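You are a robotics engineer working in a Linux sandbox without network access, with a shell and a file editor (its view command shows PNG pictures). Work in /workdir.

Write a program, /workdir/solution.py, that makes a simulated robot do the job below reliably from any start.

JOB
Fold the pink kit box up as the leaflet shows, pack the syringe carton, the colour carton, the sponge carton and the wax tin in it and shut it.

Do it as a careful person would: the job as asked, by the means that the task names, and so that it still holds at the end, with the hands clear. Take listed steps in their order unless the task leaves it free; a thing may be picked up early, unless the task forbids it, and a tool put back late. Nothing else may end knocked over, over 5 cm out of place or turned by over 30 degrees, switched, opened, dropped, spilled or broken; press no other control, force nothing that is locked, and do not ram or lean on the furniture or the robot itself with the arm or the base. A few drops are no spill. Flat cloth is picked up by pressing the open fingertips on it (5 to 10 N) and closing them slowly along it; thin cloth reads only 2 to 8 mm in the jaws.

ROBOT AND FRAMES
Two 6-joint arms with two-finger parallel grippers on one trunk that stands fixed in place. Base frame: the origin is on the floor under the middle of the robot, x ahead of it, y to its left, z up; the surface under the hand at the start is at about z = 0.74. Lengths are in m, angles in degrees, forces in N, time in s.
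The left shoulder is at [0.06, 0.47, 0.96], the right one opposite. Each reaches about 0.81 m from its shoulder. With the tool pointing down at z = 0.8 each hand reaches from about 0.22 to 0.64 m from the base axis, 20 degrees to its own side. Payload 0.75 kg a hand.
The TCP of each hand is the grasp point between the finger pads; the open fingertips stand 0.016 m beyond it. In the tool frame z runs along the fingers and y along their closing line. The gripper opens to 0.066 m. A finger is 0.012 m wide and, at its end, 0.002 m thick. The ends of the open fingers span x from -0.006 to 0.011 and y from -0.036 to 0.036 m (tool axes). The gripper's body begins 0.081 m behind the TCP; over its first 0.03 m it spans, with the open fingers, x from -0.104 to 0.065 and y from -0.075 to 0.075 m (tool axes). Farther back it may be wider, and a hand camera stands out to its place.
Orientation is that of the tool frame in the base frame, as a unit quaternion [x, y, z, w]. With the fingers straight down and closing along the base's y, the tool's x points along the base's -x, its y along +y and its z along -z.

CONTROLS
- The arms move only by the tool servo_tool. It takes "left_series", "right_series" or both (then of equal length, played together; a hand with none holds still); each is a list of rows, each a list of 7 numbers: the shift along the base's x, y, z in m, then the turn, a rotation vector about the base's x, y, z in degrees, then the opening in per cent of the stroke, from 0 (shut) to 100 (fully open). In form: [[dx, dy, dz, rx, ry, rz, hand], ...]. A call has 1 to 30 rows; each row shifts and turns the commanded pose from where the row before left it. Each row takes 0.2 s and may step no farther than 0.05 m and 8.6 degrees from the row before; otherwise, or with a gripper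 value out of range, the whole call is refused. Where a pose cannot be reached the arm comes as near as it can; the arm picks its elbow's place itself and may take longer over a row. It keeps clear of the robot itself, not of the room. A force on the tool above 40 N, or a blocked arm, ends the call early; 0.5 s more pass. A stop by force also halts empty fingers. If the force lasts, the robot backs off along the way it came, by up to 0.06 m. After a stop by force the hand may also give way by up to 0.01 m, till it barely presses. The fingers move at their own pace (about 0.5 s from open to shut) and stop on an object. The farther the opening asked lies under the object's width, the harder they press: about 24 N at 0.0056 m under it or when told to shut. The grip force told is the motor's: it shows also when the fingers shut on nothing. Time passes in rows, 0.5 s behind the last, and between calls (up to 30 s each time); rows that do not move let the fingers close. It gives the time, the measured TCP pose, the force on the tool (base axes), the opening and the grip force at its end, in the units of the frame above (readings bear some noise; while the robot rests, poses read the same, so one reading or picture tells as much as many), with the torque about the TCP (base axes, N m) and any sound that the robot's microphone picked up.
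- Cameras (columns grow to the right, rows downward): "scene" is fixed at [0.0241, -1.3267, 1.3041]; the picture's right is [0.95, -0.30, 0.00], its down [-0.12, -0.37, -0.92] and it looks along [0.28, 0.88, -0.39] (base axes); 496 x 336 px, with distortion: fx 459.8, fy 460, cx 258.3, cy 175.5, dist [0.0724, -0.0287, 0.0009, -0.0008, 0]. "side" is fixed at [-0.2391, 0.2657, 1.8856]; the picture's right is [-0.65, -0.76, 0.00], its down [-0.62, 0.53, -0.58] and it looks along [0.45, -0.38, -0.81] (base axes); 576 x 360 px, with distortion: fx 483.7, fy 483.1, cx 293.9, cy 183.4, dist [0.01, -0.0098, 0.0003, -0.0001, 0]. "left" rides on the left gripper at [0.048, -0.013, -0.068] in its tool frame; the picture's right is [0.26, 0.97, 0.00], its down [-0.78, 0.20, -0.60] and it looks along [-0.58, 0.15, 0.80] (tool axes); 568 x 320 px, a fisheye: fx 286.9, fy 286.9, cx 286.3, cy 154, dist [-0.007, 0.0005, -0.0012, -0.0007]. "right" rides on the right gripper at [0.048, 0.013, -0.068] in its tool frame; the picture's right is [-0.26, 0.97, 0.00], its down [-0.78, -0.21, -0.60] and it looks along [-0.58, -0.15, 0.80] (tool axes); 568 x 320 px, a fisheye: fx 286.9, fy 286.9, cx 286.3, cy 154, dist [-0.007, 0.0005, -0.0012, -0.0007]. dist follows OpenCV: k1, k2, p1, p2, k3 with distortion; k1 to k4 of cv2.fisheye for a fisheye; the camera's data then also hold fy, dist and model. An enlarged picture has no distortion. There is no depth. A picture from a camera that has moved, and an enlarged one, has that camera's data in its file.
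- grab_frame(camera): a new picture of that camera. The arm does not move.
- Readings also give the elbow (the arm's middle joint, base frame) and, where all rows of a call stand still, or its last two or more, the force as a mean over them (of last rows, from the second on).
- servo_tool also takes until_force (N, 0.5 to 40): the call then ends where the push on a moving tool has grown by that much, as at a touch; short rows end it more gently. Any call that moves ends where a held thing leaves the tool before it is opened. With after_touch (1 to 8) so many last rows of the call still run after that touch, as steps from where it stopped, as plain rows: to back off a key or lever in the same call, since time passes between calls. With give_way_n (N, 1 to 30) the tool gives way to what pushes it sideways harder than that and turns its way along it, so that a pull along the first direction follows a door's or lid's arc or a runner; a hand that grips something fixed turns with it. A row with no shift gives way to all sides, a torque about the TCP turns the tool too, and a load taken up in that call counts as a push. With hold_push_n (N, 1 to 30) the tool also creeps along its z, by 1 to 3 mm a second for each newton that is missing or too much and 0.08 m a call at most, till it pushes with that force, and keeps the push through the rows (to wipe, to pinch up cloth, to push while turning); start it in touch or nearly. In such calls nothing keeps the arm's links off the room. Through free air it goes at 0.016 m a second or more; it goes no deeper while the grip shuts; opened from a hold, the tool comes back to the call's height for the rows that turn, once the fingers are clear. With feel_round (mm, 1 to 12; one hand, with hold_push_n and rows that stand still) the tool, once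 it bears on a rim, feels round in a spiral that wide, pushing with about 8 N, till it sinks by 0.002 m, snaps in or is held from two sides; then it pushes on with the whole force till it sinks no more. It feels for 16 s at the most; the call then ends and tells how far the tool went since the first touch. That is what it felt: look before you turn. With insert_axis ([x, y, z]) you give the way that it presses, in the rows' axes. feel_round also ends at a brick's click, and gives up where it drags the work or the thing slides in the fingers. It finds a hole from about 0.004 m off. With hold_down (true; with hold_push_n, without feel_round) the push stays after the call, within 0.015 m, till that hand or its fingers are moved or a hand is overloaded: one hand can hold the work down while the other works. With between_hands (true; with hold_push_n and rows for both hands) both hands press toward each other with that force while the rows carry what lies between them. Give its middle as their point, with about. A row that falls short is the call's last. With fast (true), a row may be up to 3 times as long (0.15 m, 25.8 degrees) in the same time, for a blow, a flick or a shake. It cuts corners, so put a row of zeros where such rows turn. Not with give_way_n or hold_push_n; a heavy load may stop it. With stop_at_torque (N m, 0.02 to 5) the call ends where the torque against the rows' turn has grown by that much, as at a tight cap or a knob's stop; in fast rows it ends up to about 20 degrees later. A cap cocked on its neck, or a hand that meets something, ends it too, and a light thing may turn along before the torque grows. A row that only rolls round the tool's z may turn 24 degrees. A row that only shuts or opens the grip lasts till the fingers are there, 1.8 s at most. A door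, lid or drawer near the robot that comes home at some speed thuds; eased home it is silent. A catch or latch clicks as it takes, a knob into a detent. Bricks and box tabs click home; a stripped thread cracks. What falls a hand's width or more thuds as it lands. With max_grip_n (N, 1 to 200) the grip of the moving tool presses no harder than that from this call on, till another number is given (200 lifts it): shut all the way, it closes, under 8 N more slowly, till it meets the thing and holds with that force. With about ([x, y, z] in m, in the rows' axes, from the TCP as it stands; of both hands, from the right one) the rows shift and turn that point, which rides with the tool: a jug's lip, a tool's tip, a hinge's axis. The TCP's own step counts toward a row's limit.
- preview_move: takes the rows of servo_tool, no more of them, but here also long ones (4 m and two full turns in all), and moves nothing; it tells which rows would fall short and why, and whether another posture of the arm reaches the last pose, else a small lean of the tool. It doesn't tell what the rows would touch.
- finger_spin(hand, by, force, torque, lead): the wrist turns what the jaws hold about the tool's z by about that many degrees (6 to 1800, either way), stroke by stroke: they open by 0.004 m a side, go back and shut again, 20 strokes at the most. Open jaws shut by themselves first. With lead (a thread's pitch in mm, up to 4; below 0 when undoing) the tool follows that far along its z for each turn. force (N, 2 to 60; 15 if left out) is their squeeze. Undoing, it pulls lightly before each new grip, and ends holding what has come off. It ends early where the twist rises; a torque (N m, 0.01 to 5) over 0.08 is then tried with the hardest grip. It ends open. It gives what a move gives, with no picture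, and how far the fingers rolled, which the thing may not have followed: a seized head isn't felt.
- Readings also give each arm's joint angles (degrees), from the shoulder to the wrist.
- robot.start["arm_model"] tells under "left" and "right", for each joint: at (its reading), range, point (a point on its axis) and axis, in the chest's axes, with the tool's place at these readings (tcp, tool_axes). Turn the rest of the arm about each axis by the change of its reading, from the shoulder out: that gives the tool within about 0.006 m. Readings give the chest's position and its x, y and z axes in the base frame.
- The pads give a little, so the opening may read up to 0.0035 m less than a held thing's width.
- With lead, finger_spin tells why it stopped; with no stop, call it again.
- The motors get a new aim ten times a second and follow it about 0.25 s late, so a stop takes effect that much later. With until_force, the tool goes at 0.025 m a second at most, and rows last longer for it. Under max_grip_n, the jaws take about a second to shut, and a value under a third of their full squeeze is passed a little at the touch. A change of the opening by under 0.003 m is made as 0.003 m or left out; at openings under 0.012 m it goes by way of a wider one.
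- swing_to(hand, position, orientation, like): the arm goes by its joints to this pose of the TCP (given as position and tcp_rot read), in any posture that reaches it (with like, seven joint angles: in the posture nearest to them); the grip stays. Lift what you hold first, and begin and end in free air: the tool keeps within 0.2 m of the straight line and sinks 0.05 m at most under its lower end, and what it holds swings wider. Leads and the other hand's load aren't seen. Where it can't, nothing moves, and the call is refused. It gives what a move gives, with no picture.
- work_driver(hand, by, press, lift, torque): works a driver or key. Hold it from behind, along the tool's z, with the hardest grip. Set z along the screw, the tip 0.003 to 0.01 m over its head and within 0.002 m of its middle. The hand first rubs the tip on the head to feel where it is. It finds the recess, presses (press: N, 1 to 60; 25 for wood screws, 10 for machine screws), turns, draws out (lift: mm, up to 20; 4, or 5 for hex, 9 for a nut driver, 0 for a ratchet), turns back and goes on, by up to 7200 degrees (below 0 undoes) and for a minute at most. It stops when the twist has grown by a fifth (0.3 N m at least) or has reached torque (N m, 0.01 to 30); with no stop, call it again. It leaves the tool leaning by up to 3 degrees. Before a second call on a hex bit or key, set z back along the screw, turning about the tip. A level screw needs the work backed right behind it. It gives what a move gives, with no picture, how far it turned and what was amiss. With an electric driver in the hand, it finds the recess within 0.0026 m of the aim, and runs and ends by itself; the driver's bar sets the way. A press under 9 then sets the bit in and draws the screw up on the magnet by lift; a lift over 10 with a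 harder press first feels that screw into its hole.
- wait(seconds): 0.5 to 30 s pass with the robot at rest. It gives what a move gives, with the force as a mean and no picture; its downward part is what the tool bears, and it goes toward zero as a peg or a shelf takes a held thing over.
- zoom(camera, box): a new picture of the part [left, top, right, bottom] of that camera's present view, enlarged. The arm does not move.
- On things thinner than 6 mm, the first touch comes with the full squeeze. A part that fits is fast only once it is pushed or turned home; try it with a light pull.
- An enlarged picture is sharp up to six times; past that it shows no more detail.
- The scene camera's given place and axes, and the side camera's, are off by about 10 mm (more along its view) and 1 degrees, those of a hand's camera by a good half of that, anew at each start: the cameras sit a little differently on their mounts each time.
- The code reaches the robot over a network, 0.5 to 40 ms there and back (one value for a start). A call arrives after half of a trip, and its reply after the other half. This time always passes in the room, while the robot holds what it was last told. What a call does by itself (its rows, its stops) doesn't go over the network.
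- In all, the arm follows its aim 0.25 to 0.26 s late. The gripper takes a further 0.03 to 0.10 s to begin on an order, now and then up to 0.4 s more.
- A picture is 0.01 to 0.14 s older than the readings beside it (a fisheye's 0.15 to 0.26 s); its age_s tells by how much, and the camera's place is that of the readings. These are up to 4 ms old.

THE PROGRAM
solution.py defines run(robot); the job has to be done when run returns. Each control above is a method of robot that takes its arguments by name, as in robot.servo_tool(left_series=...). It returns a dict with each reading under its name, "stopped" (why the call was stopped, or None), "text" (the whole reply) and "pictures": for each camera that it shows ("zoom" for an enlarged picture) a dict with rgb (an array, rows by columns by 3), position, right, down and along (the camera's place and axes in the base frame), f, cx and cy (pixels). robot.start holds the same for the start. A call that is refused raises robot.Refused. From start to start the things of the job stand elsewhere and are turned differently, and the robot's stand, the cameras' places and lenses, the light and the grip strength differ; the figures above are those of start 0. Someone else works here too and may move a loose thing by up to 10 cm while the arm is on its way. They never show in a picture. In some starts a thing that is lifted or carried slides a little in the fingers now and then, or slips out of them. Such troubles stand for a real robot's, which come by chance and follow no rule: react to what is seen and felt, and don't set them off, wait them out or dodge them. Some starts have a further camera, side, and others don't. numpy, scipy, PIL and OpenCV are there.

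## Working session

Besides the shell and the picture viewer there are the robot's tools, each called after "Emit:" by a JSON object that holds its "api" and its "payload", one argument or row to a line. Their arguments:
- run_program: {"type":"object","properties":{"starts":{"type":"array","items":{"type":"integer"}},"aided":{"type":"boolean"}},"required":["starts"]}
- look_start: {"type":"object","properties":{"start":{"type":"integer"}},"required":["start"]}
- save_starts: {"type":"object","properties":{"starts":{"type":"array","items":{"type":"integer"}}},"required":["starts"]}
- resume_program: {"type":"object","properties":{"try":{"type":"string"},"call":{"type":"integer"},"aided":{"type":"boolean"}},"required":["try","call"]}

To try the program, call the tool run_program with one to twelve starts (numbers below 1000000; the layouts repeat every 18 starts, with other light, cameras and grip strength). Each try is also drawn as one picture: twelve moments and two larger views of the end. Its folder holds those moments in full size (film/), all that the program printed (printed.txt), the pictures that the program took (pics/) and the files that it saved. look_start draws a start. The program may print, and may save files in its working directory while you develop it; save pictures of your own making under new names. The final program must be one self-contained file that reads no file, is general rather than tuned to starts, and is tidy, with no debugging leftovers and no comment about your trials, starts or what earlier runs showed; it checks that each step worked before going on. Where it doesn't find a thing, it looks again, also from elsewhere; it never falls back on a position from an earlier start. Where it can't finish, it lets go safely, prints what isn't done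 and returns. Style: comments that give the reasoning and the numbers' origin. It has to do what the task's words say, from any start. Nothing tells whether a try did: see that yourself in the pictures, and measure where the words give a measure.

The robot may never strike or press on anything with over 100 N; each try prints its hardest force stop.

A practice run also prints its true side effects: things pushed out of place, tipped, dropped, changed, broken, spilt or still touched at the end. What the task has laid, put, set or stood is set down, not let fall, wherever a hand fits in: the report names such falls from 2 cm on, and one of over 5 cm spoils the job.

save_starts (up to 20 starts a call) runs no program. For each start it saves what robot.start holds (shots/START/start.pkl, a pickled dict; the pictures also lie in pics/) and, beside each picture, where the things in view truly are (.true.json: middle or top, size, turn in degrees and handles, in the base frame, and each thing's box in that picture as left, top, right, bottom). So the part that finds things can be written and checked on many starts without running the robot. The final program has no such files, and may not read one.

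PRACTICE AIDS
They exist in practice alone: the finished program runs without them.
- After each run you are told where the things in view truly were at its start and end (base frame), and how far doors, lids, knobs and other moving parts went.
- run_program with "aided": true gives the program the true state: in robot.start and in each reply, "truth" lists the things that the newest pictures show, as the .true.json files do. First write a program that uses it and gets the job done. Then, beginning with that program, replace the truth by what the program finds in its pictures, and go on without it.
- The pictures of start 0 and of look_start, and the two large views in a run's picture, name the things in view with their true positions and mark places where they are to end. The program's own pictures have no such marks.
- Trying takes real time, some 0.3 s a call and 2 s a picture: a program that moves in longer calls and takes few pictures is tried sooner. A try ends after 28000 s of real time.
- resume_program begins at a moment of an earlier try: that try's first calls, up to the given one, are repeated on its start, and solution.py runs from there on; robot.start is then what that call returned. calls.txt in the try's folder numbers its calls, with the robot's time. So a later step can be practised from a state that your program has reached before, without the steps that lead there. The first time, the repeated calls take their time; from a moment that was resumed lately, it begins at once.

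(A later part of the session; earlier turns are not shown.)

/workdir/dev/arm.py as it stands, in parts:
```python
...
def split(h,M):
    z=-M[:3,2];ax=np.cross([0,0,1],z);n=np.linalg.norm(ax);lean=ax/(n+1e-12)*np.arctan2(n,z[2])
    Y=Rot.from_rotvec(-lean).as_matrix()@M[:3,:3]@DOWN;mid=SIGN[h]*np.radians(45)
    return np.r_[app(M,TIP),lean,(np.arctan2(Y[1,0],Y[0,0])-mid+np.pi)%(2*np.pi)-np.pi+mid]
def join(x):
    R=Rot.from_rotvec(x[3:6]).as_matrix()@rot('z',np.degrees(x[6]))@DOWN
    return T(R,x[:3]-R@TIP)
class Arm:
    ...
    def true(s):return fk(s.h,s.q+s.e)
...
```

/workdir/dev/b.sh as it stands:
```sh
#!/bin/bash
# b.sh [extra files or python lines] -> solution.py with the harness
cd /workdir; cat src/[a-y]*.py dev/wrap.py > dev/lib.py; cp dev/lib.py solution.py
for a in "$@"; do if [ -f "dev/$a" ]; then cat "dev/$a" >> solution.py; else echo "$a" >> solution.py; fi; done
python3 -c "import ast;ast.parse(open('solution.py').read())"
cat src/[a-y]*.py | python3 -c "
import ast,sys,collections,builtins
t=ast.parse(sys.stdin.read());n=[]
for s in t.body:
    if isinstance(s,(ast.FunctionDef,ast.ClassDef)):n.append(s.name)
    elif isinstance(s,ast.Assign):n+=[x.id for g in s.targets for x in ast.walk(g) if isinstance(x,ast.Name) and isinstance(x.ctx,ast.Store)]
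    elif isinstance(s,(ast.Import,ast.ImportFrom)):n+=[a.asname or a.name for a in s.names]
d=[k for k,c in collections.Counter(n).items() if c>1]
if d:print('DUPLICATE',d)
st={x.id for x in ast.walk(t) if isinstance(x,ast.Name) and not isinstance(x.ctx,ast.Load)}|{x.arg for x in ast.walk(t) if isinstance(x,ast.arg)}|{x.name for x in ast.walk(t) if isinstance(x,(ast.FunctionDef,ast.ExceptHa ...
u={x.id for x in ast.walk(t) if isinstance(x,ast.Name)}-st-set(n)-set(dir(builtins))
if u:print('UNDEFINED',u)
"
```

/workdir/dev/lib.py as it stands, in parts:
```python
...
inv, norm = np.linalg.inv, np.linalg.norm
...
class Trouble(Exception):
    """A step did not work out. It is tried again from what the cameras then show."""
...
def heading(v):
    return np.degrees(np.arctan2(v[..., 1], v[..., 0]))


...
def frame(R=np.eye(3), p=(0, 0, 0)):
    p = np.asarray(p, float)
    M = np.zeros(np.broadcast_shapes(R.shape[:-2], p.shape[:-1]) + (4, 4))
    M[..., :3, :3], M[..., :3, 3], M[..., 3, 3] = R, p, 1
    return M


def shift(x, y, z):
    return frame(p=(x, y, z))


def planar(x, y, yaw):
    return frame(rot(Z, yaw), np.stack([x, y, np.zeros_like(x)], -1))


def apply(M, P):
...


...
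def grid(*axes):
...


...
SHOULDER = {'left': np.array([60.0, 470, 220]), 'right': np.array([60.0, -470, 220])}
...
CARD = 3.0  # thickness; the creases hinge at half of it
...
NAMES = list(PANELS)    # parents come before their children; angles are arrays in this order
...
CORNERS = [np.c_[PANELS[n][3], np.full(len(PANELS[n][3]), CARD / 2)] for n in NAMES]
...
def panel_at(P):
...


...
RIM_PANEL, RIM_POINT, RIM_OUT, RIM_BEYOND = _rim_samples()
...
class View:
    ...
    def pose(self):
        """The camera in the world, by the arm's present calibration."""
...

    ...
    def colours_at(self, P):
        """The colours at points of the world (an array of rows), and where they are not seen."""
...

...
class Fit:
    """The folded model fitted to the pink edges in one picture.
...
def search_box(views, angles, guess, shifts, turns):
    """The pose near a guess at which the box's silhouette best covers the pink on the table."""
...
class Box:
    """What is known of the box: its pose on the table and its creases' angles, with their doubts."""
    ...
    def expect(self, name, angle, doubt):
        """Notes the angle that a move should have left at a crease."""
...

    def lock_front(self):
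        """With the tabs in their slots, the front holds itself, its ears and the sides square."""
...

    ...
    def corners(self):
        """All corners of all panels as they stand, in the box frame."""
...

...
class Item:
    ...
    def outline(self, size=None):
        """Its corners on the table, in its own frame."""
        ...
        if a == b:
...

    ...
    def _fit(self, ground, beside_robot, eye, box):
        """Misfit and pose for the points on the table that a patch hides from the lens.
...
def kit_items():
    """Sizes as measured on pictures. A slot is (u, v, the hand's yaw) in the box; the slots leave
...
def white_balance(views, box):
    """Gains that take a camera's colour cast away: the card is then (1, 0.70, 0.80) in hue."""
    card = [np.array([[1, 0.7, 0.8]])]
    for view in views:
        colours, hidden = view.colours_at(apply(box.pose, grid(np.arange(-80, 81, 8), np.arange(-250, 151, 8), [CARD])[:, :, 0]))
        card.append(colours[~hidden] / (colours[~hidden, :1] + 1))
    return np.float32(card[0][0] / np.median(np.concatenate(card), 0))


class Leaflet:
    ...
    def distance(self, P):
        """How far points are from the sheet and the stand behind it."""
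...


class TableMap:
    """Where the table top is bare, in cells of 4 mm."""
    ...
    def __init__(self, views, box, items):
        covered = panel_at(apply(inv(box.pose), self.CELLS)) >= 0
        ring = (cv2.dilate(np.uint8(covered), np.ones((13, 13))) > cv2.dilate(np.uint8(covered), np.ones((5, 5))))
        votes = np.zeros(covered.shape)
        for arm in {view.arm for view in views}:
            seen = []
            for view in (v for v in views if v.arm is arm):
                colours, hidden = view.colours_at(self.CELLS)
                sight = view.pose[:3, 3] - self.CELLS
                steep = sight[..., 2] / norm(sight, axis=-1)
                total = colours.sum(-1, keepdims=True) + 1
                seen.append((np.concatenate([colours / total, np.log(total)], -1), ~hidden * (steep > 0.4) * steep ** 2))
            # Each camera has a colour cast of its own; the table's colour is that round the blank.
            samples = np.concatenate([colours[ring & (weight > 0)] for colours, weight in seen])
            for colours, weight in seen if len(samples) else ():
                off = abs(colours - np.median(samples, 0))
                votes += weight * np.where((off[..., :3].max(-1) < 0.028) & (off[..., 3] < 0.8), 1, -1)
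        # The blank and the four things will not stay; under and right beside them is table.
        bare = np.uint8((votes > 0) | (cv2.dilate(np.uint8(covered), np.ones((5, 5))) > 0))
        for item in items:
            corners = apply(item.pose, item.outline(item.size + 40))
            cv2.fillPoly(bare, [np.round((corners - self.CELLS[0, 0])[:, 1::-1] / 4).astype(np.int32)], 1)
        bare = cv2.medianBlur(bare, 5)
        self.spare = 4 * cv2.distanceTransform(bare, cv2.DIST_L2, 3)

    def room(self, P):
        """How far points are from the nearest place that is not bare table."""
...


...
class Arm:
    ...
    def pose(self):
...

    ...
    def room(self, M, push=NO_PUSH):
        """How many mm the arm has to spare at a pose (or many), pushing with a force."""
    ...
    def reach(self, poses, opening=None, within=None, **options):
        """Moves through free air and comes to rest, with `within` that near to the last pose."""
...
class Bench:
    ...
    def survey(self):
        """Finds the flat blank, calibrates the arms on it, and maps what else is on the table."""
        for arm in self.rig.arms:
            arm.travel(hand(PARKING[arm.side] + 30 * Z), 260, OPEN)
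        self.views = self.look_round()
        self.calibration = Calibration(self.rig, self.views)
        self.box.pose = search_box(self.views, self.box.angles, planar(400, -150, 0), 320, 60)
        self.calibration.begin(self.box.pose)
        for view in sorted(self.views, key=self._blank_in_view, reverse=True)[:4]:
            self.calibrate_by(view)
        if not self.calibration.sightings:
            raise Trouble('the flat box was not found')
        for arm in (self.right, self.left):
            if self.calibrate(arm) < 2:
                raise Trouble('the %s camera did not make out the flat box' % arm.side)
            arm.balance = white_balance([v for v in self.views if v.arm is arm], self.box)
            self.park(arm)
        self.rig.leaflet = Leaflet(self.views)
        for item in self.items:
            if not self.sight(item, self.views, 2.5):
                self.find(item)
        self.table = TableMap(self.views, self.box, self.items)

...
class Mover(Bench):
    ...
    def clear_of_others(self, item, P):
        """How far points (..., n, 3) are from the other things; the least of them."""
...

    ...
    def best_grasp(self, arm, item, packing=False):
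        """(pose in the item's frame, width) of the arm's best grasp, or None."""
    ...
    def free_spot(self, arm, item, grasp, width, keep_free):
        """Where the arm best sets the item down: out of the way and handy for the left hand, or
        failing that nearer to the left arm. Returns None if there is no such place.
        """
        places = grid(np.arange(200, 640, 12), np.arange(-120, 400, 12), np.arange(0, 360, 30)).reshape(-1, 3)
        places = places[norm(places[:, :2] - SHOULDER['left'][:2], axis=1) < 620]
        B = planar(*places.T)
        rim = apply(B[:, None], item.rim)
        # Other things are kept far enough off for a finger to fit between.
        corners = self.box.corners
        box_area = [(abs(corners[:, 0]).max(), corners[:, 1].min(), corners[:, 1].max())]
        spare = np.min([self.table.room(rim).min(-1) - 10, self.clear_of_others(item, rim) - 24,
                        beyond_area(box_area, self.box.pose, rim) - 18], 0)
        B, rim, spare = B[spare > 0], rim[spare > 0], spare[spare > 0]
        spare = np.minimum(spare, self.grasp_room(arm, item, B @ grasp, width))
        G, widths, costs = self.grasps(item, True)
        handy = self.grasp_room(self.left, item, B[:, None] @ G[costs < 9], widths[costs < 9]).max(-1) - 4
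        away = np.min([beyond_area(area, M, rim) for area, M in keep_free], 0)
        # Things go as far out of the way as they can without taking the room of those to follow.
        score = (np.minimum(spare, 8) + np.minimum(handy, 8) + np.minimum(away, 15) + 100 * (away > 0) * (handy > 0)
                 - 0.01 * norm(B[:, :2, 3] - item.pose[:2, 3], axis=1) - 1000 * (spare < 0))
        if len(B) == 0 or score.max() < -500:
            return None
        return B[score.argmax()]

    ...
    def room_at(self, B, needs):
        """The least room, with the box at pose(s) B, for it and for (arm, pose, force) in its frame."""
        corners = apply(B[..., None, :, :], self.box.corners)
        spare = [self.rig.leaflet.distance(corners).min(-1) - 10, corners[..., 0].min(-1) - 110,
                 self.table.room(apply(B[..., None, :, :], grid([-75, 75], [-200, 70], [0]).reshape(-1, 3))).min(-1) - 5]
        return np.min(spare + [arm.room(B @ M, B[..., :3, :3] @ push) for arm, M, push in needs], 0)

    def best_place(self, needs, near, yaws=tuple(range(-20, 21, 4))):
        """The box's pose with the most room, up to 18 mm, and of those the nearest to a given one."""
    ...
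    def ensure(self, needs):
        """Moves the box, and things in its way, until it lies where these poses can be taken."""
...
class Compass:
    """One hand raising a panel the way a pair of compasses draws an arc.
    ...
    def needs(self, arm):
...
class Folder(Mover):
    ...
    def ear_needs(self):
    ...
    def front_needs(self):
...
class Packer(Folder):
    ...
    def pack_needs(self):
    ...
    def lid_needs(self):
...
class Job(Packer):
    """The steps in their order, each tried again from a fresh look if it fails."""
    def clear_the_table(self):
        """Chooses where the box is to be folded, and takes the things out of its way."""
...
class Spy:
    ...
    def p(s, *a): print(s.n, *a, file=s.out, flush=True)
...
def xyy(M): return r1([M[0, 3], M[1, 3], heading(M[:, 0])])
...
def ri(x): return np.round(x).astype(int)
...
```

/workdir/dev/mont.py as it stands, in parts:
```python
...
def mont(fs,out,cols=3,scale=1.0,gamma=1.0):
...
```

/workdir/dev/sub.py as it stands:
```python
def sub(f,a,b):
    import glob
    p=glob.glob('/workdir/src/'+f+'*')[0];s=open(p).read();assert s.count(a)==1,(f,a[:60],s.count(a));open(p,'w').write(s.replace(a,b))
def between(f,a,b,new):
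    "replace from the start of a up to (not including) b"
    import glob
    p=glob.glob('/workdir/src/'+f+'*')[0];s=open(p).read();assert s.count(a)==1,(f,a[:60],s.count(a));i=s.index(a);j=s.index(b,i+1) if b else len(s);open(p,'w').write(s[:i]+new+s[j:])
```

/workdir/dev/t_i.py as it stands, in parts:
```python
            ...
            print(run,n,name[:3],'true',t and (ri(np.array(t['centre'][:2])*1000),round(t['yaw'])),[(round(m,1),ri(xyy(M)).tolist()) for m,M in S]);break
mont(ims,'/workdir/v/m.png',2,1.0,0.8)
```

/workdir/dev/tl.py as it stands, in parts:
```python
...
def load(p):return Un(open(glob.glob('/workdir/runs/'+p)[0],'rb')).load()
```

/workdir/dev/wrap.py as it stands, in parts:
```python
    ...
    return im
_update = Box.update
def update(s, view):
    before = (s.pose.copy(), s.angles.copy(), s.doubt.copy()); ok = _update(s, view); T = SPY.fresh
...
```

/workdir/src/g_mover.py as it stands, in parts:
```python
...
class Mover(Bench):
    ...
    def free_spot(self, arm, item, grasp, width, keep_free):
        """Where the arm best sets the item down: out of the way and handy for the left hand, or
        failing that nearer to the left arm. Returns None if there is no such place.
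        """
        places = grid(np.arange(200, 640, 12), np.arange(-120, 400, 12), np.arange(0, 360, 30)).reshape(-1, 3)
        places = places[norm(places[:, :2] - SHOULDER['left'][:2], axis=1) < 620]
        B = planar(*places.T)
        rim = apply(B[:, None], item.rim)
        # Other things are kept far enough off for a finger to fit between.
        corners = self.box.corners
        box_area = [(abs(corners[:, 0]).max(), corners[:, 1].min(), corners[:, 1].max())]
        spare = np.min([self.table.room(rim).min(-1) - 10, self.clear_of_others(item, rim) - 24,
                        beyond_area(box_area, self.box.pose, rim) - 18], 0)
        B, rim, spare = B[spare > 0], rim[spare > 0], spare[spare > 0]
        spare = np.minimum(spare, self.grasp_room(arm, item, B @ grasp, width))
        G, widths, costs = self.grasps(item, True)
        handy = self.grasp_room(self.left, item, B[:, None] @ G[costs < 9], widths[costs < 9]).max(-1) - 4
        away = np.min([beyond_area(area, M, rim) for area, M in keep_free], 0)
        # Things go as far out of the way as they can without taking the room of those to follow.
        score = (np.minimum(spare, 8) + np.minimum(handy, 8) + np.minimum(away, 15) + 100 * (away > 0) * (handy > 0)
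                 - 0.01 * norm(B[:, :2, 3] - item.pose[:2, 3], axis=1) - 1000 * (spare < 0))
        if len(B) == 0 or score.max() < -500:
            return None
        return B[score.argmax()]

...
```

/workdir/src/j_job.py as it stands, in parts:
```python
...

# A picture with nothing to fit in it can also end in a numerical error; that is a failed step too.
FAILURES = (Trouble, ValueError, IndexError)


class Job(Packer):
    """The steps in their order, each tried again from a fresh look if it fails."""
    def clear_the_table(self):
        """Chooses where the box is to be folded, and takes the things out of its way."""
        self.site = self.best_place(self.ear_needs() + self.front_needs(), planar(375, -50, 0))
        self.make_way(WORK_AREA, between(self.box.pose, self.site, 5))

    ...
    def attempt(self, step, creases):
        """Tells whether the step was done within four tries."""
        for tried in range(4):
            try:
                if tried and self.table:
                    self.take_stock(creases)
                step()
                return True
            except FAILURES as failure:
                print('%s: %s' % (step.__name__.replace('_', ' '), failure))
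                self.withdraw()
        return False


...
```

```bash
cd /workdir/dev; cat t_f.py; cat tl.py; ls ../shots | tr '\n' ' '; ls ../runs/*/s1.pkl | sed 's/.*runs.//; s/.s1.pkl//' | tr '\n' ' '
```

```text
from tl import *
import lib
lib.SPY=type('S',(),{'p':lambda s,*a:print(*a),'fresh':{},'truth':{}})()
for p in sys.argv[1:]:
    job,n,truth,_=load(p);job.items=kit_items();print(p);t=time.time()
    for a in job.rig.arms:a.balance=white_balance([v for v in job.views if v.arm is a],job.box)
    job.rig.leaflet=Leaflet(job.views)
    for it in job.items:job.sight(it,job.views,5)
    job.table=TableMap(job.views,job.box,job.items)
    needs=job.ear_needs()+job.front_needs();job.site=job.best_place(needs,planar(375,-50,0));print(ri([a.room(job.site@M,p) for a,M,p in needs]),time.time()-t)
    kf=[(WORK_AREA,M) for M in between(job.box.pose,job.site,5)]
    for it in sorted(job.items,key=lambda item: norm(item.pose[:3, 3] - SHOULDER['left'])):
      for k in range(3):
        away=min(beyond_area(a,M,apply(it.pose,it.rim)) for a,M in kf)
        if away>-4 and job.best_grasp(job.left,it,True):break
        for arm in job.rig.arms:
            t=time.time();g=job.best_grasp(arm,it);s=g and job.free_spot(arm,it,*g,kf)
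            if s is not None:print(it.name[:3],ri(xyy(it.pose)),arm.side,'lean',ri(np.degrees(np.arccos(-g[0][2,2]))),'->',ri(xyy(s)),r1(time.time()-t));it.pose=s;break
        else:print(it.name,'STUCK');break
    for n in('far side','near side'):
        nd=Compass(n,46.7,0,90).needs(job.right);print(n,r1(job.room_at(job.box.pose,nd)))
        try:job.best_place(nd,job.box.pose,[heading(job.box.pose[:,0])])
        except Trouble as e:print(e)
from lib import *
from mont import mont
import glob
def load(p):return Un(open(glob.glob('/workdir/runs/'+p)[0],'rb')).load()
0 1 10 11 12 13 14 15 16 17 2 3 4 5 6 7 8 9 009_start4 011_start4 012_start4 013_start4 018_start4 022_start4 024_start4 025_start4 030_start4 032_start4 033_start4 034_start4 035_start4 036_start4 037_start4 038_start4 042_start4 044_start4 045_start4 046_start4 047_start4 048_start4 050_start4 054_start11 054_start16 054_start7 055_start4 073_start1 073_start3 073_start5 075_start1 075_start14 075_start2 075_start3 075_start5 075_start8 076_start0 076_start10 076_start11 076_start12 076_start13 076_start16 076_start6 076_start7 077_start18 077_start25 077_start28 077_start29 077_start30 077_start31 087_start20 087_start21 087_start22 087_start23 087_start27 087_start32 087_start33 087_start35 087_start47 
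```

```bash
cd /workdir/dev; cat > t_l.py <<'EOF'
import json,glob,numpy as np
for s in range(18):
    T={}
    for f in glob.glob('/workdir/shots/%d/pics/*.true.json'%s):
        d=json.load(open(f)); d=d if isinstance(d,list) else d.get('things',d)
        for t in d: T[t['name']]=t
    def g(n):
        t=T.get(n)
        return '      ?      ' if not t else '%4d %4d %4d'%(*(np.array(t.get('centre',t.get('middle'))[:2])*1000),t['yaw'])
    print('%2d'%s,'|'.join(g(n) for n in('pink kit box','box leaflet','syringe carton','colour carton','sponge carton','wax tin')))
print([n for n in T if 'pink kit' not in n])
EOF
python3 t_l.py
```

```text
 0  414 -265  159|      ?      | 275  139    4| 263  -35  113| 529  -23  -40| 409  -23  118
 1  383 -199 -178|      ?      | 306  266    0| 409   80  114| 525  162 -103| 258   32  -32
 2  343 -167 -150|      ?      | 519   47   -4| 516  186  -10| 302  185   41| 332   87  174
 3  436 -136  171|      ?      | 522  236 -140| 411  230    2| 370  134  133| 267  235    0
 4  400  -85  175|      ?      | 437  173 -162| 324  275  -94| 541   97  -90| 625  196   97
 5  352 -110  172|      ?      | 505   79  -15| 570  313   44| 475  195  152| 378  189  168
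 6  420 -225 -150|      ?      | 459  181  141| 569    7   97| 289  169  165| 373   28  -28
 7  453  -33  180|      ?      | 672  168  -37| 555  218  170| 391  209 -117| 622  294  -87
 8  312  -79 -167|      ?      | 494   92  169| 486  230   84| 389  241  122| 300  296  -89
 9  314 -111  168|      ?      | 362  146  -12| 592  144 -142| 230  223  -83| 404  253  -72
10  480 -154 -169|      ?      | 641  110  -83| 576  259 -137| 545  142 -162| 449  133    1
11  423 -326 -170|      ?      | 595  -37  103| 301    6   42| 461  106  -52| 418  -91 -168
12  264 -184 -170| 606 -316  -90| 368   61    7| 359  231   80| 495   60  150| 243  140  -43
13  321 -265  175|      ?      | 495  -53 -146| 322  -30  -94| 246   20 -150| 384   56  152
14  384 -120 -173|      ?      | 552  119  110| 406  301  -33| 345  138  -32| 239  263  119
15  462 -205  165|      ?      | 554  132  100| 346   58  123| 225  106 -139| 330  158  -89
16  519 -245 -173|      ?      | 361   30  -85| 587   65 -157| 269 -155  130| 245   58  -98
17  359 -292  159|      ?      | 407  -60  -14| 477   68  -64| 277  -72   48| 347   85  -64
['syringe carton', 'colour carton', 'sponge carton', 'wax tin']
```

```bash
cd /workdir/dev; cat > t_mc.py <<'EOF'
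# dry run of the planner on random layouts
from tl import *
import lib, collections
lib.SPY=None
BASE={0:'077_start18',1:'075_start1',2:'087_start20',3:'087_start21',4:'087_start22',5:'087_start23',6:'076_start6',7:'077_start25',8:'075_start8',9:'087_start27',10:'077_start28',11:'087_start47',12:'077_start30',13:'077_start31',14:'087_start32',15:'087_start33',16:'076_start16',17:'087_start35'}
class Stop(Exception):pass
class Dry(Job):
    def find(s,item,arm=None):pass
    def park(s,arm):pass
    def pick(s,arm,item,grasp,width):
        s.carried=(arm,item,grasp,width,item.pose);s.log.append('%s:%s%s'%(arm.side[0],item.name[:3],ri(xyy(item.pose))));return True
    def bring(s,t,h):s.carried[1].pose=planar(*t[:2,3],heading(t[:,0]));s.carried=None;s.log.append('>%s'%ri(xyy(t)))
    def fly(s,arm,M,*a,**k):s.log.append('rake');s.rakes+=1;raise Stop
    def rake(s,item):
        try:Job.rake(s,item)
        except Stop:
            f=sys.exc_info()[2].tb_next.tb_frame.f_locals;item.pose=frame(p=f['way'])@item.pose
    def drag(s,arm,M,t):s.box.pose=t;s.log.append('drag%s'%ri(xyy(t)))
    def carry(s,arm,M,t):s.box.pose=t;s.log.append('carry%s'%ri(xyy(t)))
    def dry(s):
        b=s.box;s.step='clear';s.clear_the_table()
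        for n,sg in(('far side',-1),('near side',1)):
            s.step=n
            for a in(0,25,60):
                b.expect(n,a,1);s.ensure(Compass(n,46.7,0,90).needs(s.right));b.pose=b.pose@shift(4*sg,0,0)
            b.expect(n,90,1)
        s.step='ears';s.ensure(s.ear_needs()+s.front_needs())
        for n in NAMES:
            if n.endswith('ear'):b.expect(n,90,1)
        s.step='front';s.ensure(s.front_needs());b.lock_front()
        for c in(Compass('far wing',39,-205,90),Compass('near wing',39,-205,90),Compass('flap',37.5,0,0)):
            s.step=c.name;s.ensure(c.needs(s.right));b.expect(c.name,60 if c.name=='flap' else 96,1)
        for it in s.items:
            s.step='pack';s.ensure(s.pack_needs()+s.lid_needs())
            if s.room_at(b.pose,s.pack_needs())<-5 or not s.best_grasp(s.left,it,True):raise Trouble('cannot pack '+it.name)
            it.packed=True;it.pose=b.pose@planar(*it.slot)
def setup(seed):
    rng=np.random.default_rng(seed);L=seed%18;job=load(BASE[L]+'/s1.pkl')[0];job.__class__=Dry;job.log=[];job.rakes=0;job.carried=None;job.views=[]
    job.box.__dict__.setdefault('locked',np.zeros(len(NAMES),bool));B=job.box.pose;lf=job.rig.leaflet
    d0=lf.distance(apply(B,job.box.corners)).min()
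    for _ in range(200):
        M=planar(*(B[:2,3]+rng.uniform(-40,40,2)),np.clip(heading(B[:,0])+rng.uniform(-12,12),-30,30));C=apply(M,job.box.corners)
        if lf.distance(C).min()>min(d0,15) and C[:,0].min()>90 and 260<M[0,3]<525:break
    else:M=B
    job.box.pose=M;job.items=[]
    for it in kit_items():
        for _ in range(3000):
            it.pose=planar(M[0,3]+rng.uniform(-250,230),M[1,3]+rng.uniform(90,470),rng.uniform(0,360));p=it.pose[:2,3];rim=apply(it.pose,it.rim)
            if p[0]>222 and norm(p)<695 and p[1]<320 and min(norm(p-SHOULDER[k][:2]) for k in SHOULDER)<700 and job.table.room(rim).min()>8 and job.clear_of_others(it,rim)>30 and lf.distance(rim).min()>30 and cKDTree(apply(M,RIM_POINT)).query(rim)[0].min()>25 and (panel_at(apply(inv(M),rim))<0).all():break
        else:return None
        job.items.append(it)
    return job
if __name__=='__main__':
  for seed in (range(int(sys.argv[1]),int(sys.argv[2])) if len(sys.argv)==3 else map(int,sys.argv[1].split(','))):
    job=setup(seed);t=time.time()
    if not job:continue
    st='%s %s'%(ri(xyy(job.box.pose)),[ri(xyy(i.pose)).tolist() for i in job.items])
    for k in range(1):
        try:job.dry();print(seed,'ok moves',sum(l[0]=='>' for l in job.log),'box',sum(l[0] in'dc' for l in job.log),'rakes',job.rakes,'%.0fs'%(time.time()-t),flush=True)
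        except Trouble as e:print(seed,'FAIL',job.step,e,st,' '.join(job.log),flush=True)
EOF
export OMP_NUM_THREADS=1 OPENBLAS_NUM_THREADS=1; (timeout 550 python3 t_mc.py 0 54 > /tmp/mc0.txt 2>&1 & timeout 550 python3 t_mc.py 54 108 > /tmp/mc1.txt 2>&1; wait); cat /tmp/mc[01].txt | grep -c ' ok '; cat /tmp/mc[01].txt | grep -v ' ok ' | cut -c1-420; cat /tmp/mc[01].txt | grep ' ok ' | awk '{print "rakes",$8}' | sort | uniq -c;  cat /tmp/mc[01].txt | grep ' ok ' | awk '{print "moves",$4}' | sort | uniq -c
```

```text
27
Traceback (most recent call last):
  File "/workdir/dev/t_mc.py", line 15, in rake
    try:Job.rake(s,item)
        ~~~~~~~~^^^^^^^^
  File "/workdir/dev/lib.py", line 2504, in f
    r = old(s, *a, **k)
  File "/workdir/dev/lib.py", line 1466, in rake
    self.fly(arm, shift(0, 0, 85) @ M, 0, within=2)
    ~~~~~~~~^^^^^^^^^^^^^^^^^^^^^^^^^^^^^^^^^^^^^^^
  File "/workdir/dev/t_mc.py", line 13, in fly
    def fly(s,arm,M,*a,**k):s.log.append('rake');s.rakes+=1;raise Stop
                                                            ^^^^^^^^^^
Stop

During handling of the above exception, another exception occurred:

Traceback (most recent call last):
  File "/workdir/dev/t_mc.py", line 59, in <module>
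    try:job.dry();print(seed,'ok moves',sum(l[0]=='>' for l in job.log),'box',sum(l[0] in'dc' for l in job.log),'rakes',job.rakes,'%.0fs'%(time.time()-t),flush=True)
        ~~~~~~~^^
  File "/workdir/dev/t_mc.py", line 21, in dry
    b=s.box;s.step='clear';s.clear_the_table()
                           ~~~~~~~~~~~~~~~~~^^
  File "/workdir/dev/lib.py", line 2385, in clear_the_table
    self.make_way(WORK_AREA, between(self.box.pose, self.site, 5))
    ~~~~~~~~~~~~~^^^^^^^^^^^^^^^^^^^^^^^^^^^^^^^^^^^^^^^^^^^^^^^^^
  File "/workdir/dev/lib.py", line 1528, in make_way
    self.stow(item, keep_free)
    ~~~~~~~~~^^^^^^^^^^^^^^^^^
  File "/workdir/dev/lib.py", line 1506, in stow
    self.rake(item)
    ~~~~~~~~~^^^^^^
  File "/workdir/dev/t_mc.py", line 17, in rake
    f=sys.exc_info()[2].tb_next.tb_frame.f_locals;item.pose=frame(p=f['way'])@item.pose
                                                                    ~^^^^^^^
KeyError: "local variable ''way'' is not defined"
     27 rakes 0
      4 moves 1
      8 moves 2
      7 moves 3
      4 moves 4
      4 moves 5
```

```bash
cd /workdir/dev; python3 - <<'EOF'
s=open('t_mc.py').read()
s=s.replace("f=sys.exc_info()[2].tb_next.tb_frame.f_locals;","f=[fr.f_locals for fr,_ in traceback.walk_tb(sys.exc_info()[2]) if 'way' in fr.f_locals][0];")
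open('t_mc.py','w').write(s)
EOF
cat > mc.sh <<'EOF'
export OMP_NUM_THREADS=1 OPENBLAS_NUM_THREADS=1; m=$((($1+$2)/2))
(timeout 560 python3 t_mc.py $1 $m > /tmp/mc0.txt 2>&1 & timeout 560 python3 t_mc.py $m $2 > /tmp/mc1.txt 2>&1; wait); cat /tmp/mc[01].txt | grep -c ' ok '; cat /tmp/mc[01].txt | grep -v ' ok ' | cut -c1-${W:-330}; cat /tmp/mc[01].txt | grep ' ok ' | awk '{print "rakes",$8}' | sort | uniq -c | tr '\n' ' '
EOF
bash mc.sh 0 216
```

```text
44
118 FAIL clear the colour carton could not be put out of the way [ 512 -120    6] [[588, 132, 172], [659, 218, -2], [412, 243, 147], [461, 310, -109]] l:spo[412 243 147] >[368 288  90] l:syr[588 132 172] >[572 264  60] l:col[659 218  -2] >[584 144 -60] l:col[584 144 -60] >[464 228 -30]
     41 rakes 0       3 rakes 1 
```

```bash
cd /workdir/dev; cat /tmp/mc0.txt | cut -c1-50 | tr '\n' ';' | cut -c1-900; echo; tail -1 /tmp/mc1.txt | cut -c1-60; cat > t_mp.py <<'EOF'
# picture of a dry run's end state
from t_mc import *
ims=[]
for seed in map(int,sys.argv[1:]):
    job=setup(seed);B0=job.box.pose;P0=[i.pose for i in job.items]
    try:job.dry()
    except Trouble as e:print(e)
    im=np.repeat(np.uint8(np.clip(job.table.spare,0,12)*10+40)[...,None],3,2);im=cv2.resize(im,None,fx=2,fy=2)
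    def poly(P,c):cv2.polylines(im,[np.int32(((P-TableMap.CELLS[0,0])/2)[:,1::-1])],True,c,1)
    for M,c in((B0,(200,150,255)),(job.site,(0,0,255)),(job.box.pose,(255,0,255))):
        for C in CORNERS:poly(apply(M,C),c)
    for i,p in zip(job.items,P0):poly(apply(p,i.outline()),(255,255,0));poly(apply(i.pose,i.outline()),(0,255,0))
    ims.append(im[::-1,::-1].copy())
mont(ims,'/workdir/v/m.png',2,1.0,1.0)
EOF
python3 t_mp.py 118
```

```text
0 ok moves 3 box 3 rakes 0 26s;1 ok moves 2 box 2 rakes 0 18s;2 ok moves 2 box 4 rakes 0 22s;3 ok moves 1 box 2 rakes 0 17s;4 ok moves 1 box 3 rakes 0 17s;5 ok moves 2 box 3 rakes 0 18s;6 ok moves 6 box 4 rakes 1 41s;7 ok moves 2 box 3 rakes 0 19s;8 ok moves 1 box 3 rakes 0 18s;9 ok moves 2 box 4 rakes 0 26s;10 ok moves 3 box 3 rakes 0 23s;11 ok moves 5 box 4 rakes 0 38s;12 ok moves 3 box 5 rakes 0 29s;13 ok moves 3 box 3 rakes 0 29s;14 ok moves 1 box 2 rakes 0 17s;15 ok moves 2 box 2 rakes 0 16s;16 ok moves 4 box 3 rakes 0 31s;17 ok moves 4 box 2 rakes 0 24s;18 ok moves 3 box 3 rakes 0 27s;19 ok moves 3 box 2 rakes 0 24s;20 ok moves 3 box 3 rakes 0 29s;21 ok moves 3 box 2 rakes 0 21s;22 ok moves 1 box 2 rakes 0 16s;

129 ok moves 2 box 2 rakes 0 19s
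the colour carton could not be put out of the way
```

View /workdir/v/m.png

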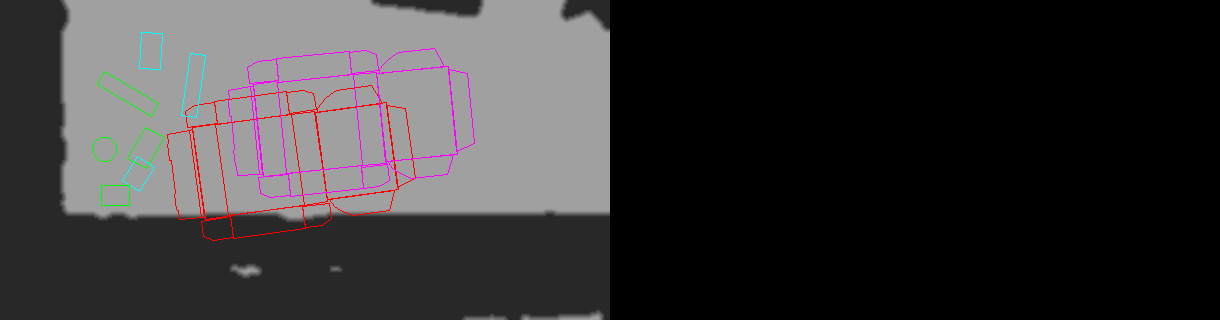

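```bash
cd /workdir/dev; export OMP_NUM_THREADS=1 OPENBLAS_NUM_THREADS=1; (python3 t_mc.py 23 108 > /tmp/mc0.txt 2>&1 & python3 t_mc.py 130 216 > /tmp/mc1.txt 2>&1; wait); cat /tmp/mc[01].txt | grep -c ' ok '; cat /tmp/mc[01].txt | grep -v ' ok ' | cut -c1-400; cat /tmp/mc[01].txt | grep ' ok ' | awk '{print "rakes",$8}' | sort | uniq -c | tr '\n' ' '
```

```text
Still running in the background as job /tmp/bash_jobs.1000/77a0469aa69b (pid 13922).
```

```bash
cat /tmp/bash_jobs.1000/77a0469aa69b/stdout; cat /tmp/mc[01].txt | grep ' ok ' | awk '$4>6 || $6>5 || $8>1' | tr '\n' ';'
```

```text
171
    167 rakes 0       3 rakes 1       1 rakes 2 30 ok moves 2 box 6 rakes 0 23s;101 ok moves 4 box 4 rakes 2 30s;190 ok moves 2 box 12 rakes 0 37s;
```

```bash
cd /workdir/dev; cp ../src/g_mover.py /tmp/g_backup.py; cat > /tmp/e.py <<'EOF'
from sub import *
sub('g_', '''        # Things go as far out of the way as they can without taking the room of those to follow.
        score = (np.minimum(spare, 8) + np.minimum(handy, 8) + np.minimum(away, 15) + 100 * (away > 0) * (handy > 0)
                 - 0.01 * norm(B[:, :2, 3] - item.pose[:2, 3], axis=1) - 1000 * (spare < 0))
''', '''        good = (away > 0) & (handy > 0) & (spare > 0)
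        # The more of the good places a thing blocks, the less room is left for those to follow.
        blocked = (abs(apply(inv(B[good])[:, None], np.unique(B[good, :3, 3], axis=0)))[..., :2]
                   < item.size[:2] / 2 + 48).all(-1).mean(-1) if good.any() else 0
        score = (np.minimum(spare, 8) + np.minimum(handy, 8) + np.minimum(away, 15)
                 - 0.01 * norm(B[:, :2, 3] - item.pose[:2, 3], axis=1) - 1000 * (spare < 0))
        score[good] += 100 - 20 * blocked
''')
EOF
PYTHONPATH=.:$PYTHONPATH python3 /tmp/e.py; ./b.sh; python3 t_mp.py 118 10 28 46
```

```text
(no output)
```

View /workdir/v/m.png

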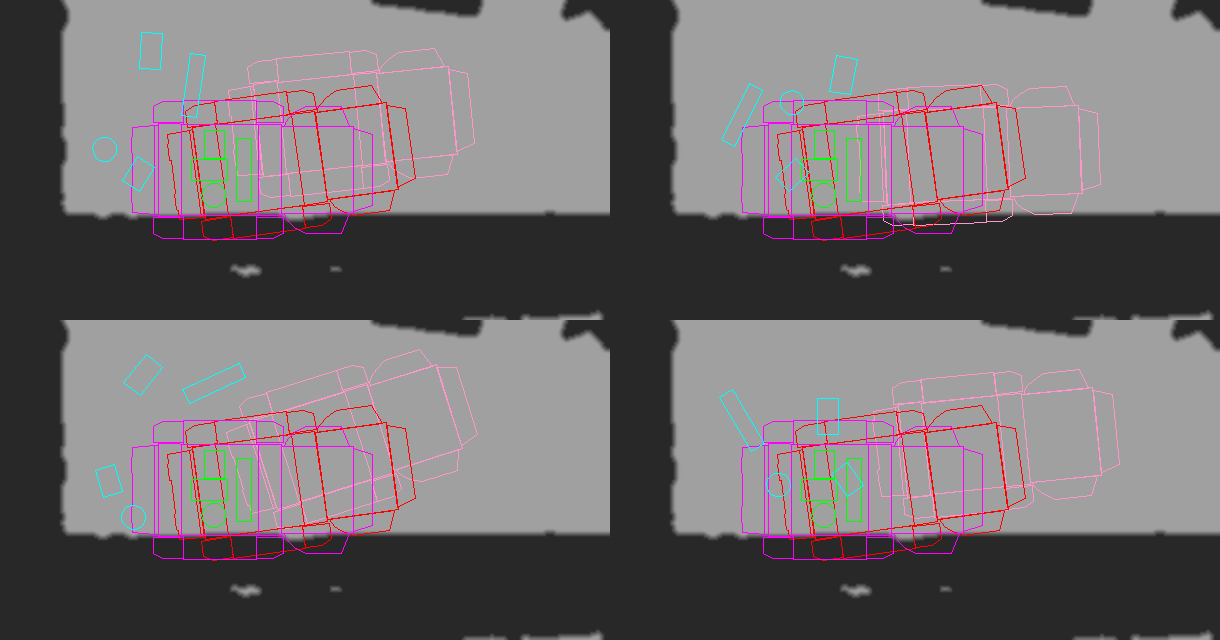

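```bash
cd /workdir/dev; cat > /tmp/e.py <<'EOF'
from sub import *
between('g_', '''        good = (away > 0) & (handy > 0) & (spare > 0)
''', '''        if len(B) == 0 or score.max()''', '''        score = (np.minimum(spare, 8) + np.minimum(handy, 8) + np.minimum(away, 15)
                 - 0.01 * norm(B[:, :2, 3] - item.pose[:2, 3], axis=1) - 1000 * (spare < 0))
        good = np.min([spare, handy, away], 0) > 0
        if good.any():
            # The fewer of the good places it blocks, the more room is left for the things to follow.
            others = apply(inv(B[good])[:, None], np.unique(B[good, :3, 3], axis=0)[::3])
            score[good] += 100 - 20 * (abs(others) < item.size / 2 + 48).all(-1).mean(-1)
''')
sub('d_', '''    card = [np.array([[1, 0.7, 0.8]])]
    for view in views:
        colours, hidden = view.colours_at(apply(box.pose, grid(np.arange(-80, 81, 8), np.arange(-250, 151, 8), [CARD])[:, :, 0]))
''', '''    card = [np.array([[1, 0.7, 0.8]])]
    blank = apply(box.pose, grid(np.arange(-80, 81, 8), np.arange(-250, 151, 8), [CARD])[:, :, 0])
    for view in views:
        colours, hidden = view.colours_at(blank)
''')
sub('d_', '''                seen.append((np.concatenate([colours / total, np.log(total)], -1), ~hidden * (steep > 0.4) * steep ** 2))
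''', '''                weight = ~hidden * (steep > 0.4) * steep ** 2
                seen.append((np.concatenate([colours / total, np.log(total)], -1), weight))
''')
sub('g_', '''        corners = apply(B[..., None, :, :], self.box.corners)
        spare = [self.rig.leaflet.distance(corners).min(-1) - 10, corners[..., 0].min(-1) - 110,
                 self.table.room(apply(B[..., None, :, :], grid([-75, 75], [-200, 70], [0]).reshape(-1, 3))).min(-1) - 5]
''', '''        corners = apply(B[..., None, :, :], self.box.corners)
        # The rim may overhang the table's edge, but not the parts that get pressed on.
        pressed = apply(B[..., None, :, :], grid([-75, 75], [-200, 70], [0]).reshape(-1, 3))
        spare = [self.rig.leaflet.distance(corners).min(-1) - 10, corners[..., 0].min(-1) - 110,
                 self.table.room(pressed).min(-1) - 5]
''')
EOF
PYTHONPATH=.:$PYTHONPATH python3 /tmp/e.py; ./b.sh; cd ..; cat src/[a-y]*.py | awk 'length>120{print NR": "length}'; cat src/[a-y]*.py | python3 -c "
import ast,sys,collections
t=ast.parse(sys.stdin.read())
used=collections.Counter([x.id for x in ast.walk(t) if isinstance(x,ast.Name) and isinstance(x.ctx,ast.Load)]+[x.attr for x in ast.walk(t) if isinstance(x,ast.Attribute) and isinstance(x.ctx,ast.Load)])
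d=[x.name for x in ast.walk(t) if isinstance(x,(ast.FunctionDef,ast.ClassDef))]+[x.id for x in ast.walk(t) if isinstance(x,ast.Name) and isinstance(x.ctx,ast.Store)]+[x.attr for x in ast.walk(t) if isinstance(x,ast.Attribute) and isinstance(x.ctx,ast.Store)]+[a.asname or a.name for x in ast.walk(t) if isinstance(x,(ast.Import,ast.ImportFrom)) for a in x.names]
print('unused',sorted({n for n in d if not used[n]}))
for f in ast.walk(t):
    if isinstance(f,ast.FunctionDef):
        ld={x.id for x in ast.walk(f) if isinstance(x,ast.Name) and isinstance(x.ctx,ast.Load)}
        u=[a.arg for a in f.args.args if a.arg not in ld and a.arg!='self']+[x.id for x in ast.walk(f) if isinstance(x,ast.Name) and isinstance(x.ctx,ast.Store) and x.id not in ld and x.id!='_']
        if u:print(f.name,u)
"; grep -n "self.fit\b\|\.fit\b" src/*.py
```

```text
unused ['_', '__getitem__', 'layer', 'run']
search_box ['layer', 'layer']
src/c_vision.py:294:        self.fit = fit
```

```bash
cd /workdir/dev; cat > /tmp/e.py <<'EOF'
from sub import *
sub('c_', '''        self.fit = fit
''', '')
sub('j_', '''# A picture with nothing to fit in it can also end in a numerical error; that is a failed step too.
FAILURES = (Trouble, ValueError, IndexError)


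''', '')
sub('j_', '''            except FAILURES as failure:
''', '''            except Exception as failure:  # a fit to a picture that shows nothing can fail numerically, too
''')
sub('j_', '''        self.site = self.best_place(self.ear_needs() + self.front_needs(), planar(375, -50, 0))
''', '''        # Of the places with room enough, it takes the nearest to the middle of the arms' common reach.
        self.site = self.best_place(self.ear_needs() + self.front_needs(), planar(375, -50, 0))
''')
sub('f_', '''        self.box.pose = search_box(self.views, self.box.angles, planar(400, -150, 0), 320, 60)
''', '''        # The search covers all of the table on which the 480 mm long blank is within reach.
        self.box.pose = search_box(self.views, self.box.angles, planar(400, -150, 0), 320, 60)
''')
s=open('wrap.py').read()
s=s.replace("_update = Box.update\n","_fit = Fit.__init__\ndef fit_init(s, *a, **k): _fit(s, *a, **k); Box.fit = s\nFit.__init__ = fit_init\n_update = Box.update\n")
open('wrap.py','w').write(s)
EOF
PYTHONPATH=.:$PYTHONPATH python3 /tmp/e.py; ./b.sh; head -5 ../src/j_job.py; python3 t_mc.py 118,7 | cut -c1-200
```

```text
# ----------------------------------------------------------------------------------------- the job

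class Job(Packer):
    """The steps in their order, each tried again from a fresh look if it fails."""

118 ok moves 3 box 3 rakes 0 18s
7 ok moves 2 box 3 rakes 0 17s
```

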